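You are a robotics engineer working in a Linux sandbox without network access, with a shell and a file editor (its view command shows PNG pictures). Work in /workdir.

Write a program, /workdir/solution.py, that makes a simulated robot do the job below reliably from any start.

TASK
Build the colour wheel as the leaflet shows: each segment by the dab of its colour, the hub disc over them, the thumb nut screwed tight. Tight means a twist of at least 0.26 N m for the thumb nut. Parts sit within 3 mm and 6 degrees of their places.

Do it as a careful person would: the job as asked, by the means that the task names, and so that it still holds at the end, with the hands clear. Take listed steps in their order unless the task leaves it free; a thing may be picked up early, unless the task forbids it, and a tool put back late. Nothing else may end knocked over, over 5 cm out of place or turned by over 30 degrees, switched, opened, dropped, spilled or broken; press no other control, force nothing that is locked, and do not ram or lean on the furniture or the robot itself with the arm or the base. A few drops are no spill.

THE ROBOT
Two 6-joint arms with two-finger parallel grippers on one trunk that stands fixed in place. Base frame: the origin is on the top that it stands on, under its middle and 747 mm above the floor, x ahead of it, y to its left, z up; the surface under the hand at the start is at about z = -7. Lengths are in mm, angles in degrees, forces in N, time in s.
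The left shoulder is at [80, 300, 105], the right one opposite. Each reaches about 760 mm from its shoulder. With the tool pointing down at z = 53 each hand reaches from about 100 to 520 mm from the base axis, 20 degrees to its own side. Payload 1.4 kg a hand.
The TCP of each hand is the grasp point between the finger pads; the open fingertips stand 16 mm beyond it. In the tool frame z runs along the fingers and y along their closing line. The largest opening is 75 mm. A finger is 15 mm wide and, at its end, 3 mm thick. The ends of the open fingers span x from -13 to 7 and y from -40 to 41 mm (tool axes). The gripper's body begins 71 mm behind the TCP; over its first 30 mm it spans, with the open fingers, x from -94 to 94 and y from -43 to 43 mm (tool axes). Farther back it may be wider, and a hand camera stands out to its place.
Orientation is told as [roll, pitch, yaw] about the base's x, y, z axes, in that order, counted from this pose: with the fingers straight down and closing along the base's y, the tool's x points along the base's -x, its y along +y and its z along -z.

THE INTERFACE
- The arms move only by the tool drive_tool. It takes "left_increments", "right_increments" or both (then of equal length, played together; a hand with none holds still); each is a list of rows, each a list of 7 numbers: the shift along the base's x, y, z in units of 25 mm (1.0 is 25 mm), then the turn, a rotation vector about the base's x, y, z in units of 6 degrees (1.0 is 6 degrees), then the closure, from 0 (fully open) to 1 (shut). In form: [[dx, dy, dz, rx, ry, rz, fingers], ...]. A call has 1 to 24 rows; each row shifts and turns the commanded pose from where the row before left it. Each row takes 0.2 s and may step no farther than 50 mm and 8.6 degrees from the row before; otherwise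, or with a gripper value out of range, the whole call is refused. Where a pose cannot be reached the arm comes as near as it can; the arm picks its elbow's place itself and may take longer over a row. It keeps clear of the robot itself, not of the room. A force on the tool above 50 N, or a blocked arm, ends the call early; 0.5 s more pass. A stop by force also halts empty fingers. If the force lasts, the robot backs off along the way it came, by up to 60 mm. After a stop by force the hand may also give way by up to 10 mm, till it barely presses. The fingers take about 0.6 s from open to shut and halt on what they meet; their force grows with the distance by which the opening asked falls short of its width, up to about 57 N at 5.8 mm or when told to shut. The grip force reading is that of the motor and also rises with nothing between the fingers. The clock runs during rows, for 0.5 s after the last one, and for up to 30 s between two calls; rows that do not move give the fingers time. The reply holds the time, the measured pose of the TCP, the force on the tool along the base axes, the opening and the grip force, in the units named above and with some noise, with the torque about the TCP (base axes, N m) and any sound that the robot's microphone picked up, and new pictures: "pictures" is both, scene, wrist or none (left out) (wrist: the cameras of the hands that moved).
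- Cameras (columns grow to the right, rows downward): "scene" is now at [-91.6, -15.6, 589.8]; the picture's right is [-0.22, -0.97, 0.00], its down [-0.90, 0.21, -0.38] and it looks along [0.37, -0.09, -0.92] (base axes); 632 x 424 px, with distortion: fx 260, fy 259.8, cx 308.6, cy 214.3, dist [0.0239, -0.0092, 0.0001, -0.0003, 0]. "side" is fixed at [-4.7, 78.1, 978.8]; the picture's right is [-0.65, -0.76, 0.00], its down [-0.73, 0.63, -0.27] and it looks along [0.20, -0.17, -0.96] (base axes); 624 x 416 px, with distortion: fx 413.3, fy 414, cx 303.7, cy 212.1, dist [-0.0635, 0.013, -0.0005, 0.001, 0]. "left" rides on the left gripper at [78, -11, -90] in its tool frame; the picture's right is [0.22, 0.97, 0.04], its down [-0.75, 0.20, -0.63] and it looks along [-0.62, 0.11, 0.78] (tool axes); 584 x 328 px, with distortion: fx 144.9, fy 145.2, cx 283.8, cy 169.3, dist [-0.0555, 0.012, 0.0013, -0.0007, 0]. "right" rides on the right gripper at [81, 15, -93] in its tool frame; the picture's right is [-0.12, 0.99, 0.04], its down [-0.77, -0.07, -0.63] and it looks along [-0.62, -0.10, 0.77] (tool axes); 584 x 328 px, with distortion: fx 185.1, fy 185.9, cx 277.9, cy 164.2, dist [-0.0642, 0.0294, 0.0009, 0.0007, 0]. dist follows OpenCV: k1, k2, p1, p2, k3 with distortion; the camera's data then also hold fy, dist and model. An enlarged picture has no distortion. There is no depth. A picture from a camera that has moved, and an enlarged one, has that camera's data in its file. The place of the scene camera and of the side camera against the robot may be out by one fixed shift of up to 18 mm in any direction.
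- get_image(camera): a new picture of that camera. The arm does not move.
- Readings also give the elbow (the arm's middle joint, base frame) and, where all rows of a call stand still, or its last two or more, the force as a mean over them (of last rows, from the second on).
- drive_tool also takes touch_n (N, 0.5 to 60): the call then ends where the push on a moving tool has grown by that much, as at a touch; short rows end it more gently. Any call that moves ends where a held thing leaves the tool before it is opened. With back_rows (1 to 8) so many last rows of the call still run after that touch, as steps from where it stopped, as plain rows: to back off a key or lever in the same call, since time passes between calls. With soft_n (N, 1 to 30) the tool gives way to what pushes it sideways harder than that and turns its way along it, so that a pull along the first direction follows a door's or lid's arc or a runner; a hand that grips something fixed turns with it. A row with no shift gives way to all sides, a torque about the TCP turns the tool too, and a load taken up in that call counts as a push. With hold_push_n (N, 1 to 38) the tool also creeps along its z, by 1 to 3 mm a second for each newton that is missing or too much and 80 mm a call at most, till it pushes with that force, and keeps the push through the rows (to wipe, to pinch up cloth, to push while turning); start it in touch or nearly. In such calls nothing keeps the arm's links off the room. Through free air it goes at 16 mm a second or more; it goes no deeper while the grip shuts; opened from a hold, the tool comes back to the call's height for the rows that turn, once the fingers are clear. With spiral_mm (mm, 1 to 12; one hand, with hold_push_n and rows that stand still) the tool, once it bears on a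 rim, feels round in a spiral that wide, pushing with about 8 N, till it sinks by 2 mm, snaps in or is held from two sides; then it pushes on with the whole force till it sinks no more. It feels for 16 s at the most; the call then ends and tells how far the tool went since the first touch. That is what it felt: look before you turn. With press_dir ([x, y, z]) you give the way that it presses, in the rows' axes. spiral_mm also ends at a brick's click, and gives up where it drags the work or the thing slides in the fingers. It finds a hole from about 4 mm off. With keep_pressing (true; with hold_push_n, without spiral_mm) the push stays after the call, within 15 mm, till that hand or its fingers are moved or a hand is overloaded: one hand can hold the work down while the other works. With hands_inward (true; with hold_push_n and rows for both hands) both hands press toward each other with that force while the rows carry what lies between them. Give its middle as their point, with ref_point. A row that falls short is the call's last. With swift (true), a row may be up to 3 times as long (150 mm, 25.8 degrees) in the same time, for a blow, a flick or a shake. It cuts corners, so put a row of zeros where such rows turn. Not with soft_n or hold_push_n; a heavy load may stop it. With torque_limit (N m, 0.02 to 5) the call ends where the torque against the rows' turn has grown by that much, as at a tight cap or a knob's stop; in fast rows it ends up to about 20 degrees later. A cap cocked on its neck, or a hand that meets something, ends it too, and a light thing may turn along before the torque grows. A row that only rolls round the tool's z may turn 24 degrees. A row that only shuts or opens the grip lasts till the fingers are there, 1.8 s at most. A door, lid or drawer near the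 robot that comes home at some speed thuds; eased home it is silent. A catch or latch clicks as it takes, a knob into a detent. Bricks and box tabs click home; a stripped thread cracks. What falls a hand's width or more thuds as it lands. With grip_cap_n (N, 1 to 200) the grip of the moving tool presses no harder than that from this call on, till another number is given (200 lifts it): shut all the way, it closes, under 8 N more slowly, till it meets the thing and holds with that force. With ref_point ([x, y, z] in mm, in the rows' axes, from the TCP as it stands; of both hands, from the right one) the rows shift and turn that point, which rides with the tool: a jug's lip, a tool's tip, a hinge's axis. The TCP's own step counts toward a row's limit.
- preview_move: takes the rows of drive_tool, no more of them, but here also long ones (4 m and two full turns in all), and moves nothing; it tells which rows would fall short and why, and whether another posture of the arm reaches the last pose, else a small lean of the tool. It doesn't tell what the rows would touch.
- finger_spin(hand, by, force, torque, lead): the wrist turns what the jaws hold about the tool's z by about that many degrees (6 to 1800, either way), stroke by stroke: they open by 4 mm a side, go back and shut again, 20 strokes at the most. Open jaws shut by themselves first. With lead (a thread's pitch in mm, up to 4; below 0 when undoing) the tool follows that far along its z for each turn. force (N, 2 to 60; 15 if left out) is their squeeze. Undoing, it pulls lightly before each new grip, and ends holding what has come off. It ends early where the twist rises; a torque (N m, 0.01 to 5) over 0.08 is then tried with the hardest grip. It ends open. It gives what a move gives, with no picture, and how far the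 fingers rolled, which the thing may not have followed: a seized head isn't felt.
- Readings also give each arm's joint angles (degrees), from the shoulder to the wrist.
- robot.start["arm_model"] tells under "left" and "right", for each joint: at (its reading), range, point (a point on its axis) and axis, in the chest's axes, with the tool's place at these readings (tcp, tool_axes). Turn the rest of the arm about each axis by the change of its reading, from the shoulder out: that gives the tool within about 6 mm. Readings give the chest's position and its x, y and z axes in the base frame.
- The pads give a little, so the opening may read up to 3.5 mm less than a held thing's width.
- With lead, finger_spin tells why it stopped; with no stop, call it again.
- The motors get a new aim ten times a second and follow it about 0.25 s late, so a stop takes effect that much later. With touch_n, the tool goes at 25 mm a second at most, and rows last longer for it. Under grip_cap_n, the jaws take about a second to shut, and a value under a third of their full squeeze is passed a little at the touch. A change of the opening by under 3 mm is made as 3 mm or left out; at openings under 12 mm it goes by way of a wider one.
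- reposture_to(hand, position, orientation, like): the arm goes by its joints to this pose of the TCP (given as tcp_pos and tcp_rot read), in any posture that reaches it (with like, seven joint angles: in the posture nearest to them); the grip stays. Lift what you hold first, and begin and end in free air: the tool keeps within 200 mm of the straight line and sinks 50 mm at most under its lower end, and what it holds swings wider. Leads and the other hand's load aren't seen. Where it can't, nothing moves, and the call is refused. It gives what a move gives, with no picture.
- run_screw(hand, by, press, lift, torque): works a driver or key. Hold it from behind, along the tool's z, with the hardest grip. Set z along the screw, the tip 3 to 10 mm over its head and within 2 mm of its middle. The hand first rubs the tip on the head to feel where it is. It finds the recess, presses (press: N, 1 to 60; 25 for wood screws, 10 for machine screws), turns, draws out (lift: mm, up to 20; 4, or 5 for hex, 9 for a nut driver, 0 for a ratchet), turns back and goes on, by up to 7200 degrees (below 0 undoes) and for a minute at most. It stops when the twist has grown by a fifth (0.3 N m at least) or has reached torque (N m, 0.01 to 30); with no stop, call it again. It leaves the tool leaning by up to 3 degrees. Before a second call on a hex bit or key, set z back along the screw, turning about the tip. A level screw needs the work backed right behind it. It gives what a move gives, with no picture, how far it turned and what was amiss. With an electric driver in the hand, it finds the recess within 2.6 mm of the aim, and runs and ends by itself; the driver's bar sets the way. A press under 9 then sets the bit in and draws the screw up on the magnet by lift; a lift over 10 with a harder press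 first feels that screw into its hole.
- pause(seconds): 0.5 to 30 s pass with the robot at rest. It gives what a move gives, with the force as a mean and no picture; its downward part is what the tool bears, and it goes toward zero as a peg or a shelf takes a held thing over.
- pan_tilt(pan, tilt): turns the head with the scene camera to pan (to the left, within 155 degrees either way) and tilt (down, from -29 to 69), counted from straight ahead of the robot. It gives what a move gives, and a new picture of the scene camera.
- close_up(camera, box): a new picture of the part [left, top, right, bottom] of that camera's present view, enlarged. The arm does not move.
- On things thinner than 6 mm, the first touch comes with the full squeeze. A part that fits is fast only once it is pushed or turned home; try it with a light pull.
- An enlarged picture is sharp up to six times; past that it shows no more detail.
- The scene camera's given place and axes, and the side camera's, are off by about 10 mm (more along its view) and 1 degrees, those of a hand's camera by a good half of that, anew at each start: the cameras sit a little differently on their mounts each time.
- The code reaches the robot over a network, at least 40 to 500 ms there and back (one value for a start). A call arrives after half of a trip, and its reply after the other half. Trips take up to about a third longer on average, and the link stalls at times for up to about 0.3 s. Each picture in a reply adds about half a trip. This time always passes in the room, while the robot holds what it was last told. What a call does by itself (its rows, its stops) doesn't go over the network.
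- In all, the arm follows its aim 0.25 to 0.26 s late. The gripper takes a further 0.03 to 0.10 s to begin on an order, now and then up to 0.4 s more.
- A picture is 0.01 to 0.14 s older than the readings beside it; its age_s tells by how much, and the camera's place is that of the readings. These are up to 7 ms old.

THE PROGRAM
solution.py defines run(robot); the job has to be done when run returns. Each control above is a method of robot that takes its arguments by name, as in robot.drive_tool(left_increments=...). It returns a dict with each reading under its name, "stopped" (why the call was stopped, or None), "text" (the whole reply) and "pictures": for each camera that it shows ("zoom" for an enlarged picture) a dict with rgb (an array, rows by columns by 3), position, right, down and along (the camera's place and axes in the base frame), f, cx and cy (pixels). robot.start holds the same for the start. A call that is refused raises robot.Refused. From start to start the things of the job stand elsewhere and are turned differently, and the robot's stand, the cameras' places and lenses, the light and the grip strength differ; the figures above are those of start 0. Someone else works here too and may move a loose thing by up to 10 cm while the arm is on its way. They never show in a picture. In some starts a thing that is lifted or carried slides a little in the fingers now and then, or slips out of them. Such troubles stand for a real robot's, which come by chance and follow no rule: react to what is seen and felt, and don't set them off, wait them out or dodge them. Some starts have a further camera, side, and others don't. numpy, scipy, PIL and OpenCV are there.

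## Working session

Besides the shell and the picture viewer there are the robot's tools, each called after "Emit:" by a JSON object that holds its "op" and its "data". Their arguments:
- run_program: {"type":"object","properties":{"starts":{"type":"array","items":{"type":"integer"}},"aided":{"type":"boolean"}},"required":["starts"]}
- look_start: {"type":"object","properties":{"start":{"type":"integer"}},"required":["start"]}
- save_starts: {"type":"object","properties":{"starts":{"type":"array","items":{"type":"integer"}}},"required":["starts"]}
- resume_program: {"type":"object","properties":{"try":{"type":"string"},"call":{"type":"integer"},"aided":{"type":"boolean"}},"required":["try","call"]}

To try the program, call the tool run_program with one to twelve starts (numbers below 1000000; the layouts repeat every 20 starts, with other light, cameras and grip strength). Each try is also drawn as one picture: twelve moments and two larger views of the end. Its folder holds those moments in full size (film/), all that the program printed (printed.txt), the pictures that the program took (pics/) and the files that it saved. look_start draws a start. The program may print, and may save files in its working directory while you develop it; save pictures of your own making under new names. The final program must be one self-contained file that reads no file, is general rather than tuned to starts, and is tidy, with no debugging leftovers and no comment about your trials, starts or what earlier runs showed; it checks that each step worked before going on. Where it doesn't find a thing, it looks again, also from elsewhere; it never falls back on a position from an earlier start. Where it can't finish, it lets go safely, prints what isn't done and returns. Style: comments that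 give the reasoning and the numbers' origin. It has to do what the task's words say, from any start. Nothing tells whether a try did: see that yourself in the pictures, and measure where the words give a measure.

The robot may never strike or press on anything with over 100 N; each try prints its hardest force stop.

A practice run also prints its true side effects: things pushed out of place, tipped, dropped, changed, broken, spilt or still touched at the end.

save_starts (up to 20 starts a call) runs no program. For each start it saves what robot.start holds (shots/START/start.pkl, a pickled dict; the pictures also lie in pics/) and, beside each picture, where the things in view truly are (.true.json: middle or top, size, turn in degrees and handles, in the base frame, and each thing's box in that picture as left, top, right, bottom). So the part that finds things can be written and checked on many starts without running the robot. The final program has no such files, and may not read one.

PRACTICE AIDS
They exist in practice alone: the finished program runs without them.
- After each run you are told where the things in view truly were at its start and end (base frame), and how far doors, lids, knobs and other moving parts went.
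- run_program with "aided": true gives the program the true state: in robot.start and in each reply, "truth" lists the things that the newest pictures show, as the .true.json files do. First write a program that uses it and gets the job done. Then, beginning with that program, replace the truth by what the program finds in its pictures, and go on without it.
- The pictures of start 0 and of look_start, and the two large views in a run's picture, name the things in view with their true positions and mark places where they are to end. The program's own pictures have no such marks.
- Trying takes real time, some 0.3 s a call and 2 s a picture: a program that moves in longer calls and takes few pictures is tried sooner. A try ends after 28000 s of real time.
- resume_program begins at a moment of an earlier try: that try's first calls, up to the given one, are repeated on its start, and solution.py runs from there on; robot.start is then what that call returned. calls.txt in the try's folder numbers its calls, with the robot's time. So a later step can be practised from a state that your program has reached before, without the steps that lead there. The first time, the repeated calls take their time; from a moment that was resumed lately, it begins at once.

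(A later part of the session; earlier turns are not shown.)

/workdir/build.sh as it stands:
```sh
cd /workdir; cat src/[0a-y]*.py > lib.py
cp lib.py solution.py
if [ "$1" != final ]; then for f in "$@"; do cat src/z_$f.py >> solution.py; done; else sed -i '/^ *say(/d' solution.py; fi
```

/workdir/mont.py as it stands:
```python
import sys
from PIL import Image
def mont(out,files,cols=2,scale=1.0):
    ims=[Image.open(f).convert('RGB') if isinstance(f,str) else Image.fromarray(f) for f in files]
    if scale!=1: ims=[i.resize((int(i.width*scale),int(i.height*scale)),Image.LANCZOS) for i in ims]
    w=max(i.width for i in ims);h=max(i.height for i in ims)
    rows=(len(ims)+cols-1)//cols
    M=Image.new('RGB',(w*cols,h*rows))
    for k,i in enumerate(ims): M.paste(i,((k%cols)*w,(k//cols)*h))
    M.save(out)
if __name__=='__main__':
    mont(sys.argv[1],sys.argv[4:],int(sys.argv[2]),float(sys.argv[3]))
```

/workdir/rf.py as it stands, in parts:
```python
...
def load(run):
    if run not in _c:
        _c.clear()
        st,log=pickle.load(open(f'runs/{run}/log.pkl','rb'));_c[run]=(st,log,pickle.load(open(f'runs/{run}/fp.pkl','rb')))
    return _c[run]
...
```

Emit:
{"op": "save_starts", "data": {"starts": [4060,4061,4062,4063,4064,4065,4066,4067,4068,4069,4070,4071,4072,4073,4074,4075,4076,4077,4078,4079]}}

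```text
shots/4060: start.pkl, pics/000_scene.true.json, pics/000_right.true.json, pics/000_left.true.json, pics/000_side.true.json
shots/4061: start.pkl, pics/000_scene.true.json, pics/000_right.true.json, pics/000_left.true.json, pics/000_side.true.json
shots/4062: start.pkl, pics/000_scene.true.json, pics/000_right.true.json, pics/000_left.true.json, pics/000_side.true.json
shots/4063: start.pkl, pics/000_scene.true.json, pics/000_right.true.json, pics/000_left.true.json, pics/000_side.true.json
shots/4064: start.pkl, pics/000_scene.true.json, pics/000_right.true.json, pics/000_left.true.json, pics/000_side.true.json
shots/4065: start.pkl, pics/000_scene.true.json, pics/000_right.true.json, pics/000_left.true.json, pics/000_side.true.json
shots/4066: start.pkl, pics/000_scene.true.json, pics/000_right.true.json, pics/000_left.true.json, pics/000_side.true.json
shots/4067: start.pkl, pics/000_scene.true.json, pics/000_right.true.json, pics/000_left.true.json, pics/000_side.true.json
shots/4068: start.pkl, pics/000_scene.true.json, pics/000_right.true.json, pics/000_left.true.json, pics/000_side.true.json
shots/4069: start.pkl, pics/000_scene.true.json, pics/000_right.true.json, pics/000_left.true.json, pics/000_side.true.json
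shots/4070: start.pkl, pics/000_scene.true.json, pics/000_right.true.json, pics/000_left.true.json, pics/000_side.true.json
shots/4071: start.pkl, pics/000_scene.true.json, pics/000_right.true.json, pics/000_left.true.json, pics/000_side.true.json
shots/4072: start.pkl, pics/000_scene.true.json, pics/000_right.true.json, pics/000_left.true.json, pics/000_side.true.json
shots/4073: start.pkl, pics/000_scene.true.json, pics/000_right.true.json, pics/000_left.true.json, pics/000_side.true.json
shots/4074: start.pkl, pics/000_scene.true.json, pics/000_right.true.json, pics/000_left.true.json, pics/000_side.true.json
shots/4075: start.pkl, pics/000_scene.true.json, pics/000_right.true.json, pics/000_left.true.json, pics/000_side.true.json
shots/4076: start.pkl, pics/000_scene.true.json, pics/000_right.true.json, pics/000_left.true.json, pics/000_side.true.json
shots/4077: start.pkl, pics/000_scene.true.json, pics/000_right.true.json, pics/000_left.true.json, pics/000_side.true.json
shots/4078: start.pkl, pics/000_scene.true.json, pics/000_right.true.json, pics/000_left.true.json, pics/000_side.true.json
shots/4079: start.pkl, pics/000_scene.true.json, pics/000_right.true.json, pics/000_left.true.json, pics/000_side.true.json
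```

Emit:
{"op": "save_starts", "data": {"starts": [4080,4081,4082,4083,4084,4085,4086,4087,4088,4089,4090,4091,4092,4093,4094,4095,4096,4097,4098,4099]}}

```text
shots/4080: start.pkl, pics/000_scene.true.json, pics/000_right.true.json, pics/000_left.true.json, pics/000_side.true.json
shots/4081: start.pkl, pics/000_scene.true.json, pics/000_right.true.json, pics/000_left.true.json, pics/000_side.true.json
shots/4082: start.pkl, pics/000_scene.true.json, pics/000_right.true.json, pics/000_left.true.json, pics/000_side.true.json
shots/4083: start.pkl, pics/000_scene.true.json, pics/000_right.true.json, pics/000_left.true.json, pics/000_side.true.json
shots/4084: start.pkl, pics/000_scene.true.json, pics/000_right.true.json, pics/000_left.true.json, pics/000_side.true.json
shots/4085: start.pkl, pics/000_scene.true.json, pics/000_right.true.json, pics/000_left.true.json, pics/000_side.true.json
shots/4086: start.pkl, pics/000_scene.true.json, pics/000_right.true.json, pics/000_left.true.json, pics/000_side.true.json
shots/4087: start.pkl, pics/000_scene.true.json, pics/000_right.true.json, pics/000_left.true.json, pics/000_side.true.json
shots/4088: start.pkl, pics/000_scene.true.json, pics/000_right.true.json, pics/000_left.true.json, pics/000_side.true.json
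shots/4089: start.pkl, pics/000_scene.true.json, pics/000_right.true.json, pics/000_left.true.json, pics/000_side.true.json
shots/4090: start.pkl, pics/000_scene.true.json, pics/000_right.true.json, pics/000_left.true.json, pics/000_side.true.json
shots/4091: start.pkl, pics/000_scene.true.json, pics/000_right.true.json, pics/000_left.true.json, pics/000_side.true.json
shots/4092: start.pkl, pics/000_scene.true.json, pics/000_right.true.json, pics/000_left.true.json, pics/000_side.true.json
shots/4093: start.pkl, pics/000_scene.true.json, pics/000_right.true.json, pics/000_left.true.json, pics/000_side.true.json
shots/4094: start.pkl, pics/000_scene.true.json, pics/000_right.true.json, pics/000_left.true.json, pics/000_side.true.json
shots/4095: start.pkl, pics/000_scene.true.json, pics/000_right.true.json, pics/000_left.true.json, pics/000_side.true.json
shots/4096: start.pkl, pics/000_scene.true.json, pics/000_right.true.json, pics/000_left.true.json, pics/000_side.true.json
shots/4097: start.pkl, pics/000_scene.true.json, pics/000_right.true.json, pics/000_left.true.json, pics/000_side.true.json
shots/4098: start.pkl, pics/000_scene.true.json, pics/000_right.true.json, pics/000_left.true.json, pics/000_side.true.json
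shots/4099: start.pkl, pics/000_scene.true.json, pics/000_right.true.json, pics/000_left.true.json, pics/000_side.true.json
```

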